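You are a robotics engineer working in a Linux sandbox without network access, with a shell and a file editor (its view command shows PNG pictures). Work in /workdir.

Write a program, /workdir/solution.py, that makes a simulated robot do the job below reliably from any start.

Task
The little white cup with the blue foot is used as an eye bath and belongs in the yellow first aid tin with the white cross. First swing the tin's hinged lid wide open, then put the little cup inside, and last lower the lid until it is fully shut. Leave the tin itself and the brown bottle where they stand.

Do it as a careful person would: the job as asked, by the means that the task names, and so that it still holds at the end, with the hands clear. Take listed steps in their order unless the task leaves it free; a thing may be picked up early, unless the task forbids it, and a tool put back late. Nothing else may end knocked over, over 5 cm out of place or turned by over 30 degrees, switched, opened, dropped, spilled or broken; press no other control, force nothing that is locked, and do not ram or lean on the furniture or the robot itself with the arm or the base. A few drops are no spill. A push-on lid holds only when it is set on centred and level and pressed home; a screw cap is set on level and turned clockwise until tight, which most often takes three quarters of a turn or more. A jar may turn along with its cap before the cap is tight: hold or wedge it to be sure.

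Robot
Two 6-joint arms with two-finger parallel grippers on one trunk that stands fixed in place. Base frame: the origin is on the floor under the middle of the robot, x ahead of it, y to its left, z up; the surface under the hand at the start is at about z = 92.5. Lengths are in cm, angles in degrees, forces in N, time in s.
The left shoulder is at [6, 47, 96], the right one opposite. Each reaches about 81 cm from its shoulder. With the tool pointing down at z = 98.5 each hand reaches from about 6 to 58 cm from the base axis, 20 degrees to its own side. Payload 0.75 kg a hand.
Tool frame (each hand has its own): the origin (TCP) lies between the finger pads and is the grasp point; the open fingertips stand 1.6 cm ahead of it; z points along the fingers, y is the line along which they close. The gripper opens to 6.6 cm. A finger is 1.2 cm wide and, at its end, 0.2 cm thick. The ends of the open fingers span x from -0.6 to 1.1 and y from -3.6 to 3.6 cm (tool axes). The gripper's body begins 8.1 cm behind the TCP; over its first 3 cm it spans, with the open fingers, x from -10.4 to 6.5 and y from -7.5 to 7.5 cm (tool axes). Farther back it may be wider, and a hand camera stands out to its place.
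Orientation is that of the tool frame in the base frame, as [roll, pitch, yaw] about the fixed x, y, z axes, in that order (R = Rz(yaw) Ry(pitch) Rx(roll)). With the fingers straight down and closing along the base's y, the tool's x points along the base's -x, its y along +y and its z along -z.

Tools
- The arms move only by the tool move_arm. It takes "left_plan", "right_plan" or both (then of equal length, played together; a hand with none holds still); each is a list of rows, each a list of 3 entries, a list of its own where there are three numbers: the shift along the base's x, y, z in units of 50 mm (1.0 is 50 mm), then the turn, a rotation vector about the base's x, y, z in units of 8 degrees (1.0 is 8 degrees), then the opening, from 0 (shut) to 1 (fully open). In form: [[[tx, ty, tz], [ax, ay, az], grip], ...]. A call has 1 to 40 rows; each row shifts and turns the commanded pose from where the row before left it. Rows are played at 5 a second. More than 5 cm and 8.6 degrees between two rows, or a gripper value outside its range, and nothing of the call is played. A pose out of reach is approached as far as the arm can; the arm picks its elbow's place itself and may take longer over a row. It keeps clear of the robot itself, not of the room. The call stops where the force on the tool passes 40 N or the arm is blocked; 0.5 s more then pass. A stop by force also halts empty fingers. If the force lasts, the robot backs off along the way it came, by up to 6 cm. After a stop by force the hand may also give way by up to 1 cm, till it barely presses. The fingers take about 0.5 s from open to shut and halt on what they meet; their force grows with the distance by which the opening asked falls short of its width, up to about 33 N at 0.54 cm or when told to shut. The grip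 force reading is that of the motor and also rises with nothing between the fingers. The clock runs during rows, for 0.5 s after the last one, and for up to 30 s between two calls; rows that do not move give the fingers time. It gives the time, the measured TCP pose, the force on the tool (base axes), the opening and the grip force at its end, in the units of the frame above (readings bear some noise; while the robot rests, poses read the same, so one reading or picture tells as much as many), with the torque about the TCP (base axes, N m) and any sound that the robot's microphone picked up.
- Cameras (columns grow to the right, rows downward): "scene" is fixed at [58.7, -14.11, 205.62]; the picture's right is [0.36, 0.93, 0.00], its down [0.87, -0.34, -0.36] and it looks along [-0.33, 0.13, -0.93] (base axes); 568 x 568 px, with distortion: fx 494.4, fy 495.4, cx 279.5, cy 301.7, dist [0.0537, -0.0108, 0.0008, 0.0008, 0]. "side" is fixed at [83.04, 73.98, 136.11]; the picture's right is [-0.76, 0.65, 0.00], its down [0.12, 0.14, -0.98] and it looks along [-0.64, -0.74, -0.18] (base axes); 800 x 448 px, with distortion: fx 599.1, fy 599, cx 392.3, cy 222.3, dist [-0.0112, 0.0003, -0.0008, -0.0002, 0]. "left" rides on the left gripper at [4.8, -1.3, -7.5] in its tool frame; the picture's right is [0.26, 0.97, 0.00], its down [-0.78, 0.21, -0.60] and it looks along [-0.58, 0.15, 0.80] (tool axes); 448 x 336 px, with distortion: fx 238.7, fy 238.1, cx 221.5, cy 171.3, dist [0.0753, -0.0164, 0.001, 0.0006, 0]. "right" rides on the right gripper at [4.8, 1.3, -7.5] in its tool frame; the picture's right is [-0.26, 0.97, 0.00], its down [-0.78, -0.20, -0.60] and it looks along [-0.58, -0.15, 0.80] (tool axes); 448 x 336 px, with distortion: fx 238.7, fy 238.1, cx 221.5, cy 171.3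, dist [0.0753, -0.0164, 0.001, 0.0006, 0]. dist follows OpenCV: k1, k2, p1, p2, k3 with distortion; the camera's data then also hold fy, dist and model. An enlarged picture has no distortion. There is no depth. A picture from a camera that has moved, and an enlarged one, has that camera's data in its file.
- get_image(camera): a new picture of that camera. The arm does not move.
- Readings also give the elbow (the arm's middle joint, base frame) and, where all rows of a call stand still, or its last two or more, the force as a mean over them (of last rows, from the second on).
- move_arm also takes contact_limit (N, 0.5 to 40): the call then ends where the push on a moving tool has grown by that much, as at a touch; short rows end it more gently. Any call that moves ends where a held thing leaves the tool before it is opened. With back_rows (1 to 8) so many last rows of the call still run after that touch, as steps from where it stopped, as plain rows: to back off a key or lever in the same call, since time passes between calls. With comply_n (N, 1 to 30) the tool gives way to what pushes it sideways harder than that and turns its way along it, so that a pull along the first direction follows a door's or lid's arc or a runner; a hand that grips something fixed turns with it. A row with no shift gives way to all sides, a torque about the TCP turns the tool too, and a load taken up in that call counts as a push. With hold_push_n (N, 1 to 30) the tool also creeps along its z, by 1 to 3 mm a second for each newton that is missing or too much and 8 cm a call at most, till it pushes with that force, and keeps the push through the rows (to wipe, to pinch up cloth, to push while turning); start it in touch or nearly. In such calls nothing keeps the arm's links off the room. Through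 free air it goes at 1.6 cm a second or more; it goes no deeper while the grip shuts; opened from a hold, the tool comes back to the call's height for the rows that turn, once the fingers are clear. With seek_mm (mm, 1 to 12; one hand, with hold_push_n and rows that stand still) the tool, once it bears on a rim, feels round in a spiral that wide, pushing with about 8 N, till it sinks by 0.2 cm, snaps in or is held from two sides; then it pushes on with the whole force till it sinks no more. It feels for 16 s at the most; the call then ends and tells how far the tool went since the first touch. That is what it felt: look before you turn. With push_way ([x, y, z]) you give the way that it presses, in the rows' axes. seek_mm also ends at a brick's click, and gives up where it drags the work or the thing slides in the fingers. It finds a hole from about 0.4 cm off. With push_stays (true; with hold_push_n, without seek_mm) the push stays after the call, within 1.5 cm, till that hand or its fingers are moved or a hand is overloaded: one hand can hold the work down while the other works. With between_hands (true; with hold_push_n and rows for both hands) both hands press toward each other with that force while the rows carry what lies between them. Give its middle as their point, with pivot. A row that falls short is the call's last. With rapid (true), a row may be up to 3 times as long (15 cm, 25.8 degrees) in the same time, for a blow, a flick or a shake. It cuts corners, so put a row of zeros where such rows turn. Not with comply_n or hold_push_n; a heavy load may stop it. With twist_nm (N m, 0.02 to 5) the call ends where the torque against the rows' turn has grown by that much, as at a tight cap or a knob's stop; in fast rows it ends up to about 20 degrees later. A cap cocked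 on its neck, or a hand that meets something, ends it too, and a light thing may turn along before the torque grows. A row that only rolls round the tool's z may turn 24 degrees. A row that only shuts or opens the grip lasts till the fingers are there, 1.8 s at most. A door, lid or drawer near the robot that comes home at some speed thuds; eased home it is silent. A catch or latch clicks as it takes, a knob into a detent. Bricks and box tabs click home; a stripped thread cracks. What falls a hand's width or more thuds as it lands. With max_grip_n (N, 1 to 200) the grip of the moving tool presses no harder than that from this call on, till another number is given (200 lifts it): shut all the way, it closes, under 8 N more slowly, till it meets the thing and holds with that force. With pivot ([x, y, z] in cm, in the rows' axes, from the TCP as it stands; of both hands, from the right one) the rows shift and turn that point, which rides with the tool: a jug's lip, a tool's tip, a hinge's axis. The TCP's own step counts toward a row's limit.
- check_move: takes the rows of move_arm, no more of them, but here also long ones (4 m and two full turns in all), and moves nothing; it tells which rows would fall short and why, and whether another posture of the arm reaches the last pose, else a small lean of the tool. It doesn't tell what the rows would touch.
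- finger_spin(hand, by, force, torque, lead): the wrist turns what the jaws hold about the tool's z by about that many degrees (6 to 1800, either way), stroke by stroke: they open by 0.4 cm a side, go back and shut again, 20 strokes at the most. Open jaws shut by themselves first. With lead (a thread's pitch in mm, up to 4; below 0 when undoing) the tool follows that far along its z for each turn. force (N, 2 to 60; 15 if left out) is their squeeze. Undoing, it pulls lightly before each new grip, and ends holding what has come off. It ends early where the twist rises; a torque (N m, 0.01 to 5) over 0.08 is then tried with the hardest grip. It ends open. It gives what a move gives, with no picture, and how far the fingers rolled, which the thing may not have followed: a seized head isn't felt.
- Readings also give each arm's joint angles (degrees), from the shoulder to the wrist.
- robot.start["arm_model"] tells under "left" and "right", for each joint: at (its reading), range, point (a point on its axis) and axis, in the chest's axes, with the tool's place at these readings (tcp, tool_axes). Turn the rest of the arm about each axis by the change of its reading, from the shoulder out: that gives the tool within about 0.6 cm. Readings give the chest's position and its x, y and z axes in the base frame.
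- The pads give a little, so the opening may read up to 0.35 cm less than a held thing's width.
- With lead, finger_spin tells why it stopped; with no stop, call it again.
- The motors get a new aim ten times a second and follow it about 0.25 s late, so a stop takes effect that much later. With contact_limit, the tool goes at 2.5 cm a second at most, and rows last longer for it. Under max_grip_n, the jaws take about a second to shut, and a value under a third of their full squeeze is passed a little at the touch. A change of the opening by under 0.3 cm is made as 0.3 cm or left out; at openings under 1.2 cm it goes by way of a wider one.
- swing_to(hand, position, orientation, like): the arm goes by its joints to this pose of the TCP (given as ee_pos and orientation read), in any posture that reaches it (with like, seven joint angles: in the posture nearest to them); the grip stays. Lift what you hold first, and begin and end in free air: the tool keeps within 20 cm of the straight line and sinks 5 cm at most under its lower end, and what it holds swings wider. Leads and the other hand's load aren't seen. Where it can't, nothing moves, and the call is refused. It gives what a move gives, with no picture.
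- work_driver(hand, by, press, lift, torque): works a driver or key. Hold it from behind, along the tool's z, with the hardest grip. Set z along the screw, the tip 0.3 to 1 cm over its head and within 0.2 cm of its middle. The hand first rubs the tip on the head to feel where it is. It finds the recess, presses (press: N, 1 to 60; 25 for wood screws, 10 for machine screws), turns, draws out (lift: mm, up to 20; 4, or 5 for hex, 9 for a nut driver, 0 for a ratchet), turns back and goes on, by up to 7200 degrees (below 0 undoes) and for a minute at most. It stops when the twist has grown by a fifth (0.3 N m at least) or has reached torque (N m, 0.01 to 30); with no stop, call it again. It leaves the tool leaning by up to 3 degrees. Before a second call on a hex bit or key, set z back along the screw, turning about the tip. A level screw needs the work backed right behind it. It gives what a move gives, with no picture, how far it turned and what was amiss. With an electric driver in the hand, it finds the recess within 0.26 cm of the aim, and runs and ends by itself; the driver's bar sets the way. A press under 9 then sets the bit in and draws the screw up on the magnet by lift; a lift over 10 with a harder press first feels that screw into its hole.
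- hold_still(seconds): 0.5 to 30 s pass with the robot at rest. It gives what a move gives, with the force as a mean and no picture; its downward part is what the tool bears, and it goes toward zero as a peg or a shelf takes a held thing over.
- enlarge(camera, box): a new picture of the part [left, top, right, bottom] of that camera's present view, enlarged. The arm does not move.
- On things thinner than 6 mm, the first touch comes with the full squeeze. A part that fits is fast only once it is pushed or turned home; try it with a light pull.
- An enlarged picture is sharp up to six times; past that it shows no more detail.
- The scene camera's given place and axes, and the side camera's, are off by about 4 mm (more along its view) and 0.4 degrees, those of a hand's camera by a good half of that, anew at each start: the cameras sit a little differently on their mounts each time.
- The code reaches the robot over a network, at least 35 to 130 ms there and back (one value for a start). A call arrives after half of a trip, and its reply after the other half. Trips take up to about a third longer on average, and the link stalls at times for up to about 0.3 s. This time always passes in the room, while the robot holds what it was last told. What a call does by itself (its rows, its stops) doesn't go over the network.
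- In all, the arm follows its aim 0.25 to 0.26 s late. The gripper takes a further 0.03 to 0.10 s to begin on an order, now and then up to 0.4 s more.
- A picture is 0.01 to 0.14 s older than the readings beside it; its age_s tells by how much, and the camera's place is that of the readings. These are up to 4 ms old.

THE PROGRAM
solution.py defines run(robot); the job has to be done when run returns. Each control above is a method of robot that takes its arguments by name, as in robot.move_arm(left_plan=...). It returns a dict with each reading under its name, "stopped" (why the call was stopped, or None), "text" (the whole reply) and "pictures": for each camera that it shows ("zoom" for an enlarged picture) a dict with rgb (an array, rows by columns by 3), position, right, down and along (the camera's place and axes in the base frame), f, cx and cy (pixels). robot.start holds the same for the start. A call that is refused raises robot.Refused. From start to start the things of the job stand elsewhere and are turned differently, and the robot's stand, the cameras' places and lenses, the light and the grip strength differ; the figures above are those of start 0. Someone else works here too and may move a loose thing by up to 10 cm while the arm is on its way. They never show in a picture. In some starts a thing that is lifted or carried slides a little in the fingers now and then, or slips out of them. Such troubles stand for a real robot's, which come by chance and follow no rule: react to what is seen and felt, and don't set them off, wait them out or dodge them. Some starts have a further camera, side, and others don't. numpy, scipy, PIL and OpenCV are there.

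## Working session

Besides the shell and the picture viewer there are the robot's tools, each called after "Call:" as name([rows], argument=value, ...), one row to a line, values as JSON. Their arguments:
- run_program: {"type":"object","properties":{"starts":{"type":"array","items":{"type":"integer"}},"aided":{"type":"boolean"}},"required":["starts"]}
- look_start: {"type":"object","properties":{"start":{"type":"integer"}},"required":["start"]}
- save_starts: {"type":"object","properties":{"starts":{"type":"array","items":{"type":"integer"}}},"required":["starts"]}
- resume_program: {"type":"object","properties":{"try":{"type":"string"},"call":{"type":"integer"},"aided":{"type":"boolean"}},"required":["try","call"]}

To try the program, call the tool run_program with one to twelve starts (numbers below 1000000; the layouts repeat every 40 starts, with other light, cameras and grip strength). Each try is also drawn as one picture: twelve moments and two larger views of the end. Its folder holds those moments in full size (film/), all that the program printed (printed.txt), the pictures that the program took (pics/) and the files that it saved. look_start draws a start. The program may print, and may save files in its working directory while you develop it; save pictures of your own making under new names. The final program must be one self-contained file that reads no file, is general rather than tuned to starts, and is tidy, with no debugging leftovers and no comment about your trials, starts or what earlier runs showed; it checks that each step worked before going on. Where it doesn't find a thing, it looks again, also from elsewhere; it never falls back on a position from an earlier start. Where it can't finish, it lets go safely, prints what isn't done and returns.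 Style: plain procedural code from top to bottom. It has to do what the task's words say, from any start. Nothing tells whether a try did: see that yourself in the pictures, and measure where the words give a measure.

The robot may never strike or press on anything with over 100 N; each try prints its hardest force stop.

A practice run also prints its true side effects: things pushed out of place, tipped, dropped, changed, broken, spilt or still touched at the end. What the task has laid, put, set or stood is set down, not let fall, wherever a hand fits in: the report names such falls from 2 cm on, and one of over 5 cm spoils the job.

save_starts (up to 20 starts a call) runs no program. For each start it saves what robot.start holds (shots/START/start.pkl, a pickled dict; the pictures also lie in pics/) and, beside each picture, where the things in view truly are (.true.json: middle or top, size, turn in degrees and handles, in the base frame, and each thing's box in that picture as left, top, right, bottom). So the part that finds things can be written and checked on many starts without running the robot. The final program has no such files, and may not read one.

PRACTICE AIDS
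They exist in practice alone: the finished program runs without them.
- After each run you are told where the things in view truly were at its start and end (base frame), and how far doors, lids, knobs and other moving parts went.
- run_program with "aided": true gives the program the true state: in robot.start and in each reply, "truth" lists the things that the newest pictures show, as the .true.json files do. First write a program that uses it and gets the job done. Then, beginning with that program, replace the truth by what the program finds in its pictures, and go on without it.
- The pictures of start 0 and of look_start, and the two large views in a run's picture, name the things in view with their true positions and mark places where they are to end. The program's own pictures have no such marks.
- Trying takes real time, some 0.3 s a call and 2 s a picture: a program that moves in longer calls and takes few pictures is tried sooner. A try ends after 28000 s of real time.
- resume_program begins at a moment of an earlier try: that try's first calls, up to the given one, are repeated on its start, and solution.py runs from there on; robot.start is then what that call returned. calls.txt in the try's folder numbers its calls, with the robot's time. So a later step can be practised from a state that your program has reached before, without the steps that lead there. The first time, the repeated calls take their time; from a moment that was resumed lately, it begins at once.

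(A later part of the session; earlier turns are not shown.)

```bash
cd /workdir && ls && wc -l parts/*.py && cat build.sh
```

```text
build.sh
cal_c.py
cal_f.py
cal_t.py
calib.py
dev.py
dev_tail.py
e1.py
ed.py
exp_pinch.py
exp_tail.py
g.py
inside.pkl
lib0.py
mkworlds.py
mont.py
old
p.sh
parts
pics
rp.py
runs
shots
solution.py
start0
summ.py
t1.py
t10.py
t11.py
t12.py
t13.py
t2.py
t3.py
t4.py
t5.py
t6.py
t7.py
t8.py
t9.py
t_c8.py
t_carry.py
t_de.py
t_feas.py
t_feas2.py
t_find.py
t_fric.py
t_grip.py
t_hand.py
t_map.py
t_map2.py
t_plan.py
t_put.py
t_wood.py
tr.py
v
worlds.pkl
  188 parts/a_head.py
   71 parts/b_arm.py
  135 parts/c_see.py
  265 parts/d_find.py
  293 parts/e_plan.py
  185 parts/f_move.py
  260 parts/g_look.py
  173 parts/h_job.py
 1570 total
#!/bin/bash
# build.sh dev  -> solution.py with logging;  build.sh -> clean solution.py
cd /workdir
if [ "$1" = dev ]; then cat parts/*.py dev_tail.py > solution.py
else cat parts/*.py | grep -v -e '^ *DBG\.' -e '^ *SHOW(' > solution.py; fi
python3 -c "import ast;ast.parse(open('solution.py').read())" && wc -l solution.py
```

```bash
cd /workdir && cat parts/a_head.py parts/b_arm.py parts/c_see.py
```

```text
"""Open the first aid tin, stand the little cup in it and shut the lid again.

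Lengths are in cm and angles in degrees. The tin's frame has its origin under the middle of the tin,
x toward the side with the cross, y along the hinge and z up.
"""
import itertools

import cv2
import numpy as np
from scipy.linalg import block_diag
from scipy.spatial.transform import Rotation

HANDS = ("left", "right")
UP = np.array([0.0, 0.0, 1.0])

# The counter; appliances stand along its back
COUNTER = 92.5
BACK_OF_COUNTER = 60.0
APPLIANCE_HEIGHT = 19.0
MAP_CORNER, MAP_SIZE = np.array([10.0, -75.0]), (90, 150)

# The arms
SHOULDER = {"left": np.array([6.0, 47.0, 96.0]), "right": np.array([6.0, -47.0, 96.0])}
UPPER_ARM = np.array([5.955, 0.0, 30.0])
FOREARM = 30.0
WRIST_TO_TCP = 19.97
LONGEST_REACH = 60.3
JOINT_LOW = np.array([-150.0, -70.0, 8.0, -165.0, 16.0, -168.0])
JOINT_HIGH = np.array([150.0, 67.0, 165.0, 165.0, 122.0, 168.0])
LEVEL_TOOL = np.array([[0.0, 0.0, 1.0], [0.0, 1.0, 0.0], [-1.0, 0.0, 0.0]])

# The gripper. A finger's cross sections: z, least and greatest x, inner and outer y beyond the gap.
FULL_GAP, PICKING_PLAY, LEAVING_PLAY = 6.6, 2.1, 1.1
FINGER = np.array([[1.6, -0.14, 0.86, 0.0, 0.17],
                   [-2.3, -1.67, 1.62, 0.44, 2.02],
                   [-3.6, -2.2, 2.2, 0.5, 2.55],
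                   [-5.0, -2.7, 3.1, 0.5, 2.8],
                   [-7.5, -2.0, 2.2, 0.6, 2.8]])
FINGERTIP = np.array([0.36, 0.0, 1.6])

# The tin, as boxes in its frame, and the bandage rolls that stand in it
BODY = np.array([[-5.5, -12.0, 0.0], [5.5, 12.0, 14.0]])
LID = np.array([[-5.45, -12.2, 14.1], [6.1, 12.2, 16.5]])
HINGE, WALL = np.array([-5.5, 0.0, 14.1]), 0.2
CROSS_HEIGHT, CROSS_ARM, CROSS_BAR = 7.9, 4.6, 1.65
ROLL_TOPS = np.array([[0.0, -7.0, 7.4], [0.0, 0.0, 7.4], [0.0, 7.0, 7.4]])
ROLL_RADIUS = 2.2
WIDE_OPEN, OPEN_ENOUGH, SHUT_ENOUGH = 98.0, 90.0, 2.0
LIFTING_RADIUS = 9.7

# The cup (bowl, stem, foot) and the bottle (body, shoulder, cap), as radius and height
CUP = [[(2.4, 5.2), (2.07, 3.15), (0.8, 2.05)], [(0.7, 2.1), (0.7, 1.1)], [(0.7, 1.1), (1.96, 0.05)]]
CUP_RADIUS, FOOT_RADIUS, CUP_HEIGHT, BOWL_HEIGHT = 2.4, 2.0, 5.2, 4.35
CUP_BALLS = np.array([[0.0, 0.0, 4.2, 2.4], [1.4, 1.4, 1.8, 0.0], [1.4, -1.4, 1.8, 0.0], [-1.4, 1.4, 1.8, 0.0], [-1.4, -1.4, 1.8, 0.0]])
LYING = 85.6
BOTTLE = [[(3.0, 0.0), (3.0, 11.2)], [(3.0, 11.2), (1.3, 14.8)], [(1.45, 14.8), (1.45, 17.0)]]
BOTTLE_RADIUS, BOTTLE_HEIGHT = 3.0, 17.0

# Costs of plans: from here on the cup is handed over by way of the counter, or a plan is refused
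RELAY_COST, TOO_RISKY = 1.5, 25.0
FREE_ROOM = 5.0
ERROR_DOUBT = np.diag([3.5, 3.5, 3.5, 1.2, 1.2, 1.0]) ** 2
MOST_ROUNDS = 20

# Pixels between the samples of an outline
OUTLINE_STEP = 4.0


class Unfinished(Exception):
    """A step could not be done."""


# ---------------------------------------------------------------- geometry

def turn(axis, angle):
    """Rotation matrices about the x, y or z axis, for one angle or an array of them."""
    angle = np.radians(np.asarray(angle, float))
    k = "xyz".index(axis)
    i, j = (k + 1) % 3, (k + 2) % 3
    matrix = np.zeros(angle.shape + (3, 3))
    matrix[..., k, k] = 1.0
    matrix[..., i, i] = matrix[..., j, j] = np.cos(angle)
    matrix[..., j, i] = np.sin(angle)
    matrix[..., i, j] = -np.sin(angle)
    return matrix


def turn_by(vector):
    return Rotation.from_rotvec(vector, degrees=True).as_matrix()


def turn_between(first, second):
    return Rotation.from_matrix(second @ first.T).as_rotvec(degrees=True)


def aim(heading, pitch, roll):
    """Tool axes for fingers that point along a heading, pitched down and rolled."""
    return turn("z", heading) @ turn("y", pitch) @ turn("x", roll) @ LEVEL_TOOL


def length(vectors):
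    return np.sqrt(np.sum(np.square(vectors), axis=-1))


def grid(*axes):
    return np.array(list(itertools.product(*axes)), float)


def box_distance(points, box):
    """Distance from a box, below zero inside it."""
    beyond = np.maximum(box[0] - points, points - box[1])
    return length(np.maximum(beyond, 0.0)) + np.minimum(beyond.max(axis=-1), 0.0)


def from_tin(tin, points):
    """Base coordinates of points in the frame of a tin that stands at (x, y, yaw)."""
    return np.asarray(points, float) @ turn("z", tin[2]).T + [tin[0], tin[1], COUNTER]


def into_tin(tin, points):
    return (points - np.array([tin[0], tin[1], COUNTER])) @ turn("z", tin[2])


def swung(points, angle):
    """Points of the shut lid (tin frame) when the lid stands open by the angle."""
    x, y, z = np.moveaxis(np.asarray(points, float) - HINGE, -1, 0)
    cos, sin = np.cos(np.radians(angle)), np.sin(np.radians(angle))
    return np.stack(np.broadcast_arrays(x * cos - z * sin, y, x * sin + z * cos), axis=-1) + HINGE


def rounded_box(box, corner, edge):
    """Vertices of a box with rounded upright corners and rounded top and bottom edges."""
    points = []
    for sx, sy, sz in itertools.product((0, 1), repeat=3):
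        sign = np.array([sx, sy, sz]) * 2 - 1
        centre = box[[sx, sy, sz], [0, 1, 2]] - sign * [corner, corner, edge]
        for around, rise in np.radians(grid((0, 30, 60, 90), (0, 45, 90))):
            radius = corner - edge * (1 - np.cos(rise))
            points.append(centre + sign * [radius * np.cos(around), radius * np.sin(around), edge * np.sin(rise)])
    return np.array(points)


def turned_shape(profile):
    """Vertices of the solid that a list of (radius, height) sweeps about the z axis."""
    around = np.radians(np.arange(0, 360, 15))
    return np.vstack([np.c_[r * np.cos(around), r * np.sin(around), np.full(len(around), z)] for r, z in profile])


def between(start, end, count):
    return start + np.linspace(0, 1, count)[:, None] * (end - start)


def finger_shape(side, gap, depths):
    """Corners of a finger's cross sections at these depths (tool frame); side is 1 or -1."""
    sections = [[np.interp(-z, -FINGER[:, 0], column) for column in FINGER.T] for z in depths]
    return np.array([[x, side * (gap / 2 + y), z] for z, x0, x1, y0, y1 in sections for x in (x0, x1) for y in (y0, y1)])


def bowl_grips(pitches):
    """Poses of the TCP in the cup's frame (by slope and pitch) with a finger on either side of the bowl, and its width."""
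    axes = aim(0, pitches, 0)[None]
    return BOWL_HEIGHT * UP - axes @ [0.3, 0.0, 0.6], axes, 4.7


def rim_grips(pitches, slopes):
    """The same with the bowl's wall between the fingers, which takes less room; the slope's sign picks the side.

    The flatter the inner finger comes in, the less deep its tip can go without its edge meeting the rim.
    """
    axes = turn("x", -slopes)[:, None] @ aim(0, pitches, 0)
    depths = np.interp(pitches, (40, 75, 105, 130), (0.55, 1.6, 1.6, 0.55))
    ahead = np.interp(pitches, (40, 70, 105, 130), (0.65, 0.45, -0.5, -0.62))
    points = np.stack(np.broadcast_arrays(ahead, np.sign(slopes)[:, None] * (2.1 - 0.16 * depths), CUP_HEIGHT - depths), axis=-1)
    return points - axes @ FINGERTIP, axes, 0.6


BODY_SHAPE = rounded_box(BODY, 1.0, 0.3)
LID_SHAPE = rounded_box(LID, 0.5, 0.5)
CROSS_SHAPE = [grid([BODY[1, 0]], (-a, a), (CROSS_HEIGHT - b, CROSS_HEIGHT + b))
               for a, b in ((CROSS_ARM, CROSS_BAR), (CROSS_BAR, CROSS_ARM))]
HINGE_SHAPE = grid((-5.4, -4.9), (-11.0, 11.0), [13.5])
MOUTH_SHAPE = grid((-4.9, 4.9), (-11.2, 11.2), [BODY[1, 2]])
ROLL_SHAPE = [turned_shape([(ROLL_RADIUS, 0.0), (ROLL_RADIUS, -7.0)]) + top for top in ROLL_TOPS]
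CUP_SHAPE = [turned_shape(profile) for profile in CUP]
BOTTLE_SHAPE = [turned_shape(profile) for profile in BOTTLE]
GRIPS = [bowl_grips(np.arange(35, 146, 5)), rim_grips(np.arange(40, 131, 5), np.array([-13, -8, -3, 3, 8, 13]))]


# ---------------------------------------------------------------- the arm's shape and reach

def pose_of(reading, hand):
    roll, pitch, yaw = reading[hand + "_orientation"]
    return np.array(reading[hand + "_ee_pos"], float), turn("z", yaw) @ turn("y", pitch) @ turn("x", roll)


def apply(axes, vectors):
    return (axes @ np.asarray(vectors, float)[..., None])[..., 0]


def tool_pose(hand, joints):
    """The TCP's place and axes for joint angles (arrays of them are taken too)."""
    waist, shoulder, elbow, twist, bend, roll = np.moveaxis(joints, -1, 0)
    forearm = turn("z", waist) @ turn("y", shoulder + elbow - 90)
    wrist = SHOULDER[hand] + turn("z", waist) @ turn("y", shoulder) @ UPPER_ARM + FOREARM * forearm[..., 0]
    axes = forearm @ turn("x", twist) @ turn("y", bend) @ turn("x", roll) @ LEVEL_TOOL
    return wrist + WRIST_TO_TCP * axes[..., 2], axes


def joints_for(hand, place, axes):
    """Joint angles for poses of the TCP, and the slack to the arm's limits (below zero: out of reach)."""
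    wrist = place - WRIST_TO_TCP * axes[..., 2] - SHOULDER[hand]
    span, upper = length(wrist), length(UPPER_ARM)
    rise = np.degrees(np.arcsin(wrist[..., 2] / span))
    at_shoulder, at_wrist = (np.degrees(np.arccos(np.clip((a * a + span * span - b * b) / (2 * a * span), -1, 1)))
                             for a, b in ((upper, FOREARM), (FOREARM, upper)))
    waist = np.degrees(np.arctan2(wrist[..., 1], wrist[..., 0]))
    shoulder = 90 - rise - at_shoulder - np.degrees(np.arctan2(UPPER_ARM[0], UPPER_ARM[2]))
    rest = turn("y", rise - at_wrist) @ turn("z", -waist) @ axes @ LEVEL_TOOL.T
    joints = np.stack([waist, shoulder, at_wrist - rise - shoulder + 90,
                       np.degrees(np.arctan2(rest[..., 1, 0], -rest[..., 2, 0])),
                       np.degrees(np.arccos(np.clip(rest[..., 0, 0], -1, 1))),
                       np.degrees(np.arctan2(rest[..., 0, 1], rest[..., 0, 2]))], axis=-1)
    margin = np.minimum(joints - JOINT_LOW, JOINT_HIGH - joints).min(axis=-1)
    return joints, np.minimum(LONGEST_REACH - span, margin / 4)


def hand_balls(hand):
    """Balls (x, y, z, radius in the tool frame) that cover the rail, both cameras and the wrist."""
    side = -1 if hand == "left" else 1
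    return np.vstack([grid((-1.5, 1.5), np.linspace(-7.1, 7.1, 9), [-8.0], [0.7]), grid((-1.5, 1.5), (-7.1, 7.1), [-9.8], [0.7]),
                      grid((-2.8, 2.8), (-2.5, 0.0, 2.5), [-9.9], [0.8]),
                      grid([-9.3], (-1.1, 1.1), [-11.2], [1.8]), grid([-7.2], (-1.1, 1.1), [-12.2], [1.8]),
                      [[5.4, 1.4 * side, -8.1, 1.3], [3.3, 0.8 * side, -8.6, 0.6], [-5.0, 0.0, -12.5, 1.6],
                       [-1.0, 0.0, -11.3, 3.0], [0.0, 0.0, -15.0, 3.3], [0.0, 0.0, -19.5, 3.5]]])


def finger_balls(gap, *pushers):
    """Small balls along the fingers' edges; the ends of the fingers on the pushers' sides are left out."""
    depths = np.array([1.6, 0.3, -1.0, -1.9, -2.8, -3.6, -4.3, -5.0, -6.2])
    points = np.vstack([finger_shape(side, gap, depths[2:] if side in pushers else depths) for side in (1, -1)])
    return np.c_[points, np.full(len(points), 0.1)]


def placed(balls, place, axes):
    """Balls of the tool frame in the base frame, for poses of the TCP."""
    centres = place[..., None, :] + balls[:, :3] @ np.swapaxes(axes, -1, -2)
    return np.concatenate([centres, np.broadcast_to(balls[:, 3:], centres.shape[:-1] + (1,))], axis=-1)


def arm_balls(hand, place, axes):
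    """Balls that cover the forearm and the hand without its fingers."""
    joints, _ = joints_for(hand, place, axes)
    forearm = (turn("z", joints[..., 0]) @ turn("y", joints[..., 1] + joints[..., 2] - 90))[..., 0]
    back = np.array([[4.0], [8.0], [13.0], [19.0], [25.0], [30.0]])
    centres = (place - WRIST_TO_TCP * axes[..., 2])[..., None, :] - back * forearm[..., None, :]
    balls = np.concatenate([centres, np.full(centres.shape[:-1] + (1,), 3.3)], axis=-1)
    return np.concatenate([placed(hand_balls(hand), place, axes), balls], axis=-2)


# ---------------------------------------------------------------- pictures

def pixels(view, points):
    """Where points show in a view, and how far ahead of the camera they lie."""
    seen = (points - view["place"]) @ view["axes"].T
    return seen[..., :2] / np.maximum(seen[..., 2:], 0.05) * view["focal"] + view["centre"], seen[..., 2]


def rays(view, spots):
    flat = (np.asarray(spots, float) - view["centre"]) / view["focal"]
    return np.concatenate([flat, np.ones(flat.shape[:-1] + (1,))], axis=-1) @ view["axes"]


def sample(image, spots, outside=0.0):
    """An image's values at an array of pixel positions."""
    flat = spots.reshape(-1, 2)
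    padded = np.zeros((-(-len(flat) // 1024) * 1024 or 1024, 2), np.float32)
    padded[:len(flat)] = np.clip(flat, -9999, 9999)
    values = cv2.remap(image, padded.reshape(-1, 1024, 2), None, cv2.INTER_LINEAR, borderValue=outside)
    return values.ravel()[:len(flat)].reshape(spots.shape[:-1])


def hull(view, part):
    """Numbers of the vertices that outline a convex part in a view, and all its vertices' pixels."""
    spots, depth = pixels(view, part)
    ahead = np.flatnonzero(depth > 1.0)
    if len(ahead) < 3:
        return ahead[:0], spots
    return ahead[cv2.convexHull(spots[ahead].astype(np.float32), returnPoints=False).ravel()], spots


def silhouette(view, parts, grow=0):
    """Mask of what convex parts cover in a view, widened by some pixels."""
    mask = np.zeros(view["light"].shape, np.uint8)
    for part in parts:
        corners, spots = hull(view, part)
        if len(corners):
            cv2.fillConvexPoly(mask, np.round(spots[corners] * 8).astype(np.int32), 1, shift=3)
    if grow:
        mask = cv2.dilate(mask, cv2.getStructuringElement(cv2.MORPH_ELLIPSE, (2 * grow + 1, 2 * grow + 1)))
    return mask.astype(np.float32)


def make_view(picture):
    """A picture freed of distortion, with its camera and the colour measures that tell things apart."""
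    focal = np.array([picture["f"], picture.get("fy", picture["f"])])
    centre = np.array([picture["cx"], picture["cy"]])
    rgb = np.asarray(picture["rgb"], np.float32)
    shown = np.ones(rgb.shape[:2], np.float32)
    if picture.get("dist") is not None:
        lens = np.array([[focal[0], 0, centre[0]], [0, focal[1], centre[1]], [0, 0, 1]])
        rgb, shown = (cv2.undistort(image, lens, np.asarray(picture["dist"], float)) for image in (rgb, shown))
    red, green, blue = cv2.split(rgb)
    bleached, pale = np.maximum(green - blue - 1.5 * (red - green), 0), np.minimum(blue / (red + 12), 0.9)
    return {"place": np.array(picture["position"], float), "focal": focal, "centre": centre, "doubt": 0.1,
            "axes": np.array([picture["right"], picture["down"], picture["along"]], float),
            "light": np.log(rgb.max(axis=2) + 12),
            "yellow": np.clip((green - blue + bleached) / (red + 12), 0.15, 0.75),
            "pale": pale, "white": pale + 0.3 * np.log(blue + 12),
            "blue": (blue - red) / (blue + red + 24),
            "warm": (red - blue) / (red + 12),
            "hidden": (shown < 0.99).astype(np.float32)}


def outline(view, parts):
    """Samples along the outline of a union of convex parts.

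    Gives for each the numbers of the two vertices it lies between, its share of the way and its outward normal.
    """
    covered = silhouette(view, parts)
    found, first = [], 0
    for part in parts:
        corners, spots = hull(view, part)
        if len(corners) >= 3:
            start, end = corners, np.roll(corners, -1)
            edges = spots[end] - spots[start]
            way = np.r_[0, np.cumsum(length(edges))]
            at = np.arange(1.0, way[-1], OUTLINE_STEP)
            k = np.searchsorted(way, at) - 1
            share = (at - way[k]) / (way[k + 1] - way[k])
            normal = np.c_[edges[k, 1], -edges[k, 0]] / length(edges[k])[:, None]
            free = sample(covered, spots[start[k]] + share[:, None] * edges[k] + 3 * normal, 1.0) < 0.5
            found.append(np.c_[first + start[k], first + end[k], share, normal][free])
        first += len(part)
    found = np.vstack(found) if found else np.zeros((0, 5))
    return found[:, 0].astype(int), found[:, 1].astype(int), found[:, 2:3], found[:, 3:]


def edge_offsets(measure, hidden, spots, normals, span):
    """How far along each normal the measure steps down, how sharply, and whether the spot can be seen."""
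    steps = np.arange(-span - 3, span + 4)
    line = spots[:, None] + steps[:, None] * normals[:, None]
    values, covered = sample(measure, line), sample(hidden, line, 1.0) > 0.01
    n = 2 * span + 1
    drop = sum(w * (values[:, 3 - k:3 - k + n] - values[:, 3 + k:3 + k + n]) for k, w in ((1, 0.4), (2, 0.4), (3, 0.2)))
    drop[covered[:, :n] | covered[:, 6:]] = 0.0
    best = np.argmax(drop * np.exp(-0.5 * (steps[3:-3] / span) ** 2), axis=1).clip(1, n - 2)
    before, peak, after = (drop[np.arange(len(spots)), best + k] for k in (-1, 0, 1))
    between = np.clip(0.5 * (after - before) / np.maximum(2 * peak - before - after, 1e-3), -1, 1)
    return best - span + between, peak, ~(covered[:, span] | covered[:, span + 6])


def fit_outlines(view, model, guess, doubt, spans):
    """Fit a model's outlines to a view, with a guess of its numbers and the doubt in each (or their covariance).

    model(numbers) gives layers: (convex parts, a measure that is higher on them than around them, what hides them).
    The search narrows through the spans (pixels). Gives the numbers, the share of the visible outline that
    lies on an edge, the count of those samples and the numbers' covariance.
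    """
    root = np.linalg.cholesky(doubt) if np.ndim(doubt) == 2 else np.diag(doubt)
    numbers, away = np.array(guess, float), np.zeros(len(guess))
    for span in spans:
        layers = model(numbers)
        nudged = [model(numbers + 0.001 * step) for step in root.T]
        slopes, offsets, sharpness, visible = [], [], [], []
        for k, (parts, measure, hidden) in enumerate(layers):
            start, end, share, normals = outline(view, parts)
            corners = [pixels(view, np.vstack(other[k][0]))[0] for other in [layers] + nudged]
            spots, *moved = [c[start] * (1 - share) + c[end] * share for c in corners]
            slopes.append(np.stack([np.sum((m - spots) * normals, axis=1) / 0.001 for m in moved], axis=1))
            for values, found in zip((offsets, sharpness, visible), edge_offsets(measure, hidden, spots, normals, span)):
                values.append(found)
        slopes, offsets, sharpness, visible = (np.concatenate(v) for v in (slopes, offsets, sharpness, visible))
        trust = visible * np.clip((sharpness - 0.05) / 0.15, 0, 1)
        step = np.zeros(len(guess))
        for scale in (1.0, 0.5, 0.25, 0.2):
            noise = max(scale * span, 0.8)
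            weight = trust / (1 + ((offsets - slopes @ step) / noise) ** 2) ** 2 / (6 * noise ** 2)
            knowledge = slopes.T @ (slopes * weight[:, None]) + np.eye(len(guess))
            step = np.linalg.solve(knowledge, slopes.T @ (weight * offsets) - away)
        numbers, away = numbers + root @ step, away + step
    count = np.sum((trust > 0.3) & (np.abs(offsets - slopes @ step) < 1.5))
    return numbers, count / max(visible.sum(), 1), count, root @ np.linalg.inv(knowledge) @ root.T
```

```bash
cd /workdir && cat parts/d_find.py
```

```text
# ---------------------------------------------------------------- finding things

def hide_robot(view, reading, own=None):
    """Mark what the arms cover in a view; own names the hand that carries the camera."""
    for hand in HANDS:
        place, axes = pose_of(reading, hand)
        gap = reading[hand + "_gripper_width"]
        fingers = [finger_shape(side, gap, depths) @ axes.T + place
                   for side in (1, -1) for depths in ((1.6, -2.3), (-2.3, -4.5, -7.2))]
        scale = view["focal"][0] / max(length(place - view["place"]), 1.0)
        mask = silhouette(view, fingers, 5 if hand == own else int(min(1.2 * scale, 30)) + 1)
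        if hand != own:
            balls = arm_balls(hand, place, axes)
            for spot, depth, radius in zip(*pixels(view, balls[:, :3]), balls[:, 3]):
                if depth > 10:
                    cv2.circle(mask, spot.astype(int).tolist(), int((radius + 1.2) * view["focal"][0] / depth), 1.0, -1)
        view["hidden"] = np.maximum(view["hidden"], mask)


def search_spans(view, point, reach):
    """Narrowing spans in pixels for a thing at a point that may be off by reach cm."""
    widest = np.clip(reach * view["focal"][0] / length(point - view["place"]), 6, 45)
    return [int(span) for span in np.geomspace(widest, 3, 6)] + [3]


def counter_spots(step):
    return grid(np.arange(22, 76, step), np.arange(-50, 45, step), [COUNTER])


def spots_near(thing, radius):
    offsets = grid(*2 * [np.arange(-radius, radius, 0.5)])
    return np.c_[thing[:2] + offsets, np.full(len(offsets), COUNTER)][length(offsets) < radius]


def best_spots(spots, scores, least, count):
    """The best-scoring spots that lie apart from each other, with their scores."""
    chosen = []
    while len(chosen) < count and scores.max() > least:
        chosen.append((spots[scores.argmax()], scores.max()))
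        scores = np.where(length(spots - chosen[-1][0]) < 5, -np.inf, scores)
    return chosen


def ring(radius, count):
    around = np.linspace(0, 2 * np.pi, count, endpoint=False)
    return radius * np.c_[np.cos(around), np.sin(around)]


def shown_share(view, spots):
    return 1 - sample(view["hidden"], spots, 1.0).mean(axis=-1)


def shown_values(view, measure, spots):
    """A measure at pixel positions, with the mean of the visible ones in place of the hidden ones."""
    shown = sample(view["hidden"], spots, 1.0) < 0.01
    values = sample(view[measure], spots)
    mean = (values * shown).sum(axis=-1, keepdims=True) / np.maximum(shown.sum(axis=-1, keepdims=True), 1)
    return np.where(shown, values, mean)


def in_and_around(view, parts):
    """Masks of what shows of convex parts, and of a band around them."""
    shown, inside = view["hidden"] == 0, silhouette(view, parts) > 0
    band = silhouette(view, parts, int(0.2 * np.sqrt(inside.sum())) + 3) > 0
    return inside & shown, band & shown & ~inside


def is_wood(view):
    return (view["yellow"] > 0.17) & (view["yellow"] < 0.4) & (view["pale"] > 0.2) & (view["pale"] < 0.55)


def bottle_parts(bottle):
    return [part + [bottle[0], bottle[1], COUNTER] for part in BOTTLE_SHAPE]


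def tin_parts(tin, lid):
    hinge = np.vstack([HINGE_SHAPE, swung(HINGE_SHAPE + 1.2 * UP, lid)])
    return [from_tin(tin, part) for part in (BODY_SHAPE, swung(LID_SHAPE, lid), hinge)]


def tin_corners(room):
    return from_tin(room["tin"], np.vstack([grid(*BODY.T), swung(grid(*LID.T), room["lid"])[4:]]))


def as_read(parts, error, place):
    """Where parts seem to be for a camera whose reading is off by the error: a turn about the place, and a shift."""
    spin = turn_by(error[:3])
    return [(part + error[3:6] - place) @ spin + place for part in parts]


def yellow_patches(view):
    """The (x, y) of the largest yellow patches that could be the tin."""
    mask = cv2.morphologyEx(((view["yellow"] > 0.4) & (view["hidden"] == 0)).astype(np.uint8),
                            cv2.MORPH_OPEN, np.ones((3, 3), np.uint8))
    _, _, stats, centres = cv2.connectedComponentsWithStats(mask)
    for k in 1 + np.argsort(-stats[1:, cv2.CC_STAT_AREA])[:3]:
        ray = rays(view, centres[k])
        distance = (COUNTER + 12 - view["place"][2]) / min(ray[2], -1e-3)
        middle = view["place"] + distance * ray
        area = stats[k, cv2.CC_STAT_AREA] * (distance / view["focal"][0]) ** 2
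        if 15 < middle[0] < 85 and abs(middle[1]) < 55 and 60 < area < 1200:
            yield middle[:2]


def find_tin(view, tin, lids):
    """The tin as (x, y, yaw, lid angle), or None, begun from these lid angles. One that was seen before keeps its front."""
    def model(numbers):
        parts = as_read(tin_parts(numbers[:3], numbers[3]), np.r_[numbers[4:], 0, 0, 0], view["place"])
        return [(parts, view["yellow"], view["hidden"])]

    yaws = np.arange(0, 360, 30) if tin is None else tin[2] + np.array([-25, 0, 25])
    guesses = [] if tin is None else [(tin, 2.5)]
    guesses += [(np.r_[middle, yaw], 6.0) for middle in yellow_patches(view) for yaw in yaws]
    fits = [fit_outlines(view, model, np.r_[guess, lid, 0, 0, 0], [5, 5, 25, 8 if len(lids) > 1 else 0.01] + 3 * [view["doubt"]],
                         search_spans(view, np.r_[guess[:2], COUNTER + 12], reach)) for guess, reach in guesses for lid in lids]
    numbers, share, count, _ = max(fits, key=lambda fit: fit[1] ** 2 * fit[2], default=(None, 0, 0, None))
    SHOW(view, model, numbers, share, count, _, "find")
    return np.r_[numbers[:3], np.clip(numbers[3], 0, 100)] if share > 0.45 and count > 30 else None


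def cross_side(view, tin, bottle):
    """1 if the view shows that the cross is on the tin's +x side, -1 if on the other, 0 if it doesn't tell."""
    camera = into_tin(tin, view["place"])
    side = np.sign(camera[0])
    face = grid([BODY[1, 0]], np.arange(-9.0, 9.1, 0.5), np.arange(1.5, 13.0, 0.5))
    lean = (abs(camera[0]) - face[:, 0]) / np.maximum(camera[2] - face[:, 2], 1.0)
    face = face[lean * (BODY[1, 2] - face[:, 2]) > LID[1, 0] - BODY[1, 0] + 0.1]
    if not len(face):
        return 0
    across, along = np.abs(face[:, 1]), np.abs(face[:, 2] - CROSS_HEIGHT)
    inset = np.maximum(np.minimum(across, along) - CROSS_BAR, np.maximum(across, along) - CROSS_ARM)
    spots = pixels(view, from_tin(tin, face * [side, 1, 1]))[0]
    hidden = view["hidden"] if bottle is None else np.maximum(view["hidden"], silhouette(view, bottle_parts(bottle), 4))
    shown = sample(hidden, spots, 1.0) < 0.01
    on, off = shown & (inset < -0.5), shown & (inset > 1.0)
    if min(on.sum(), off.sum()) < 30 or np.linalg.eigvalsh(np.cov(spots[on].T))[0] < 2.0:
        return 0
    yellow, light = sample(view["yellow"], spots), sample(view["light"], spots)
    if np.mean(yellow[off] > 0.45) < 0.6:
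        return 0
    if np.mean(yellow[on] > 0.45) > 0.9:
        return -int(side)
    white = (yellow[on] < 0.3) & (light[on] > np.median(light[off]) - 0.3)
    return int(side) if white.mean() > 0.5 else 0


def find_bottle(view):
    """The bottle's (x, y), by its dark shoulder and cap; the counter shows through its body."""
    spots = counter_spots(0.8)
    (shoulder, depth), (cap, _) = pixels(view, spots + 12.0 * UP), pixels(view, spots + 16.5 * UP)
    scale = (view["focal"][0] / np.maximum(depth, 5.0))[:, None, None]
    inner = np.concatenate([shoulder[:, None] + scale * ring(2.2, 10), cap[:, None] + scale * ring(0.9, 5)], axis=1)
    outer = shoulder[:, None] + scale * ring(4.3, 16)
    scores = np.percentile(shown_values(view, "light", outer), 35, axis=1) - shown_values(view, "light", inner).mean(axis=1)
    on_wood = sample(is_wood(view).astype(np.float32), outer).mean(axis=1) > 0.25
    scores[~on_wood | (shown_share(view, inner) < 0.5) | (depth < 5)] = 0
    best = (0.45, None)
    for spot, _ in best_spots(spots, scores, 0.3, 8):
        bottle, share, _, _ = fit_outlines(view, lambda xy: [(bottle_parts(xy)[1:], -0.4 * view["light"], view["hidden"])],
                                           spot[:2], [1.5, 1.5], search_spans(view, spot, 1.5))
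        inside, around = in_and_around(view, bottle_parts(bottle)[1:])
        if inside.sum() > 40 and around.any():
            darker = np.median(view["light"][around]) - np.percentile(view["light"][inside], 70)
            merit = min(darker, 0.6) * is_wood(view)[around].mean() + 0.4 * share
            if merit > best[0]:
                best = (merit, bottle)
    return best[1]


def cup_frame(cup):
    """The foot's middle and the axes of a cup at (x, y, heading, lean); lean is 0 when it stands.

    x and y are those of the bowl's middle, and a lying cup's mouth points along the heading.
    """
    axes = turn("z", cup[2]) @ turn("y", cup[3])
    lowest = min((part @ axes[2]).min() for part in CUP_SHAPE)
    return np.r_[cup[:2] - BOWL_HEIGHT * axes[:2, 2], COUNTER - lowest], axes


def bowl_middle(cup):
    foot, axes = cup_frame(cup)
    return foot + BOWL_HEIGHT * axes[:, 2]


def cup_parts(foot, axes):
    return [part @ axes.T + foot for part in CUP_SHAPE]


def cup_layers(view, parts):
    """The white bowl, and the blue foot as far as it shows beside the bowl and the stem."""
    return [(parts[:1], view["white"], view["hidden"]),
            (parts[2:], view["blue"], np.maximum(view["hidden"], silhouette(view, parts[:2], 2)))]


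def cup_likeness(view, parts):
    """How well the colours in and around these parts suit a white bowl with a blue foot."""
    inside, around = in_and_around(view, parts)
    bowl = inside & (silhouette(view, parts[:1]) > 0)
    if bowl.sum() < 20 or not around.any():
        return 0.0
    pale = np.clip((view["pale"] - np.percentile(view["pale"][around], 30)) / 0.3, 0, 1)
    blue = view["blue"] > 0.12
    overlap = pale[inside].sum() / (inside.sum() + pale[around].sum())
    colour = (np.sum(blue & inside & ~bowl) - 2 * np.sum(blue & (bowl | around))) / bowl.sum()
    return (overlap + colour) * min(1.0, 0.4 + is_wood(view)[around].mean())


def find_cup(view, spots):
    """The cup as (x, y, heading, lean): a pale, bright disc of its size on the wood at one of these spots."""
    centre, depth = pixels(view, spots + 3.3 * UP)
    scale = (view["focal"][0] / np.maximum(depth, 5.0))[:, None, None]
    inner = centre[:, None] + scale * np.vstack([ring(0.7, 4), ring(1.6, 8)])
    rim, outer = (centre[:, None] + scale * ring(radius, 16) for radius in (2.0, 3.8))
    around = shown_values(view, "pale", outer)
    scores = shown_values(view, "pale", inner).mean(axis=1) - np.percentile(around, (50, 75), axis=1).mean(axis=0)
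    bright = shown_values(view, "light", rim).max(axis=1) > np.median(shown_values(view, "light", outer), axis=1) - 0.45
    scores[~bright | (np.percentile(around, 25, axis=1) > 0.55) | (depth < 5)
           | (shown_share(view, inner) < 0.6) | (shown_share(view, outer) < 0.4)] = 0
    best = (0.5, None)
    for spot, _ in best_spots(spots, scores, 0.17, 4):
        for heading, lean in [(0, 0)] + [(heading, LYING) for heading in range(0, 360, 45)]:
            def model(n):
                return [(cup_parts(*cup_frame(np.r_[n, lean])), view["pale"], view["hidden"])]
            cup, share, count, _ = fit_outlines(view, model, [spot[0], spot[1], heading], [1.5, 1.5, 25],
                                                search_spans(view, spot, 1.5)[::2])
            cup, girth = np.r_[cup, lean], OUTLINE_STEP * count * pixels(view, spot)[1] / view["focal"][0]
            merit = cup_likeness(view, cup_parts(*cup_frame(cup))) + (0.0 if lean else 0.08)
            if girth > 9 and merit + share > 1.2 and merit > best[0]:
                best = (merit, cup)
    return best[1]


def shows_cup_inside(view, tin, lid):
    """Whether the bright ring of the cup's rim shows in the open tin, at the height that it has on top of a roll."""
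    shown = (silhouette(view, tin_parts(tin, lid)[1:2], 3) == 0) & (view["hidden"] == 0) & (view["pale"] > 0.5)
    centres = grid(np.arange(-2.5, 2.6, 0.2), np.arange(-9.5, 9.6, 0.2), [ROLL_TOPS[0, 2] + CUP_HEIGHT])
    inner, rim, outer = (pixels(view, from_tin(tin, centres[:, None] + np.c_[ring(radius, 20), np.zeros(20)]))[0]
                         for radius in (1.4, 2.25, 3.0))
    brighter = sample(view["light"], rim) - np.maximum(sample(view["light"], inner), sample(view["light"], outer))
    share = np.mean((brighter > 0.15) & (sample(shown.astype(np.float32), rim) > 0.5), axis=1).max()
    DBG.append(("inside", share))
    return share > 0.5


def counter_maps(view, things):
    """Each cell's (1 cm, from MAP_CORNER) distance from the clutter at the back, spots with bare wood around, and the front edge."""
    x, y = np.indices(MAP_SIZE) + MAP_CORNER[:, None, None]
    spots = pixels(view, np.stack([x, y, np.full(MAP_SIZE, COUNTER)], axis=-1))[0]
    covered = sample(silhouette(view, things, 4), spots) > 0.5
    wood = sample(view["hidden"], spots, 1.0) < 0.01
    beside = wood & ~covered & (sample(silhouette(view, things, 16), spots) > 0.5)
    warm = sample(cv2.blur(view["warm"], (3, 3)), spots)
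    wood &= warm > np.median(warm[beside]) - 0.1
    # A wall shelf may hide the back of the counter from a camera that looks down from over there.
    wood &= (x < BACK_OF_COUNTER) | (x + view["place"][0] < 2 * BACK_OF_COUNTER + 10)
    bare = cv2.morphologyEx((wood | covered).astype(np.uint8), cv2.MORPH_CLOSE, np.ones((3, 3), np.uint8))
    bare = cv2.morphologyEx(bare, cv2.MORPH_OPEN, np.ones((9, 9), np.uint8))
    clutter = (bare == 0) & (x >= BACK_OF_COUNTER) & (y <= y[bare > 0].max(initial=0.0))
    apart, inside, from_edge, from_things = (cv2.distanceTransform(mask.astype(np.uint8), cv2.DIST_L2, 5)
                                             for mask in (~clutter, clutter, bare, ~covered))
    free = (from_edge > 5) & (from_things > 3) & (x % 3 == 0) & (y % 4 == 0) & (x < BACK_OF_COUNTER) & (np.abs(y) < 35)
    fronts = np.where(bare > 0, x, np.inf).min(axis=0)
    return apart - inside, np.c_[x[free], y[free]], np.median(fronts[np.isfinite(fronts)]) if bare.any() else 0.0
```

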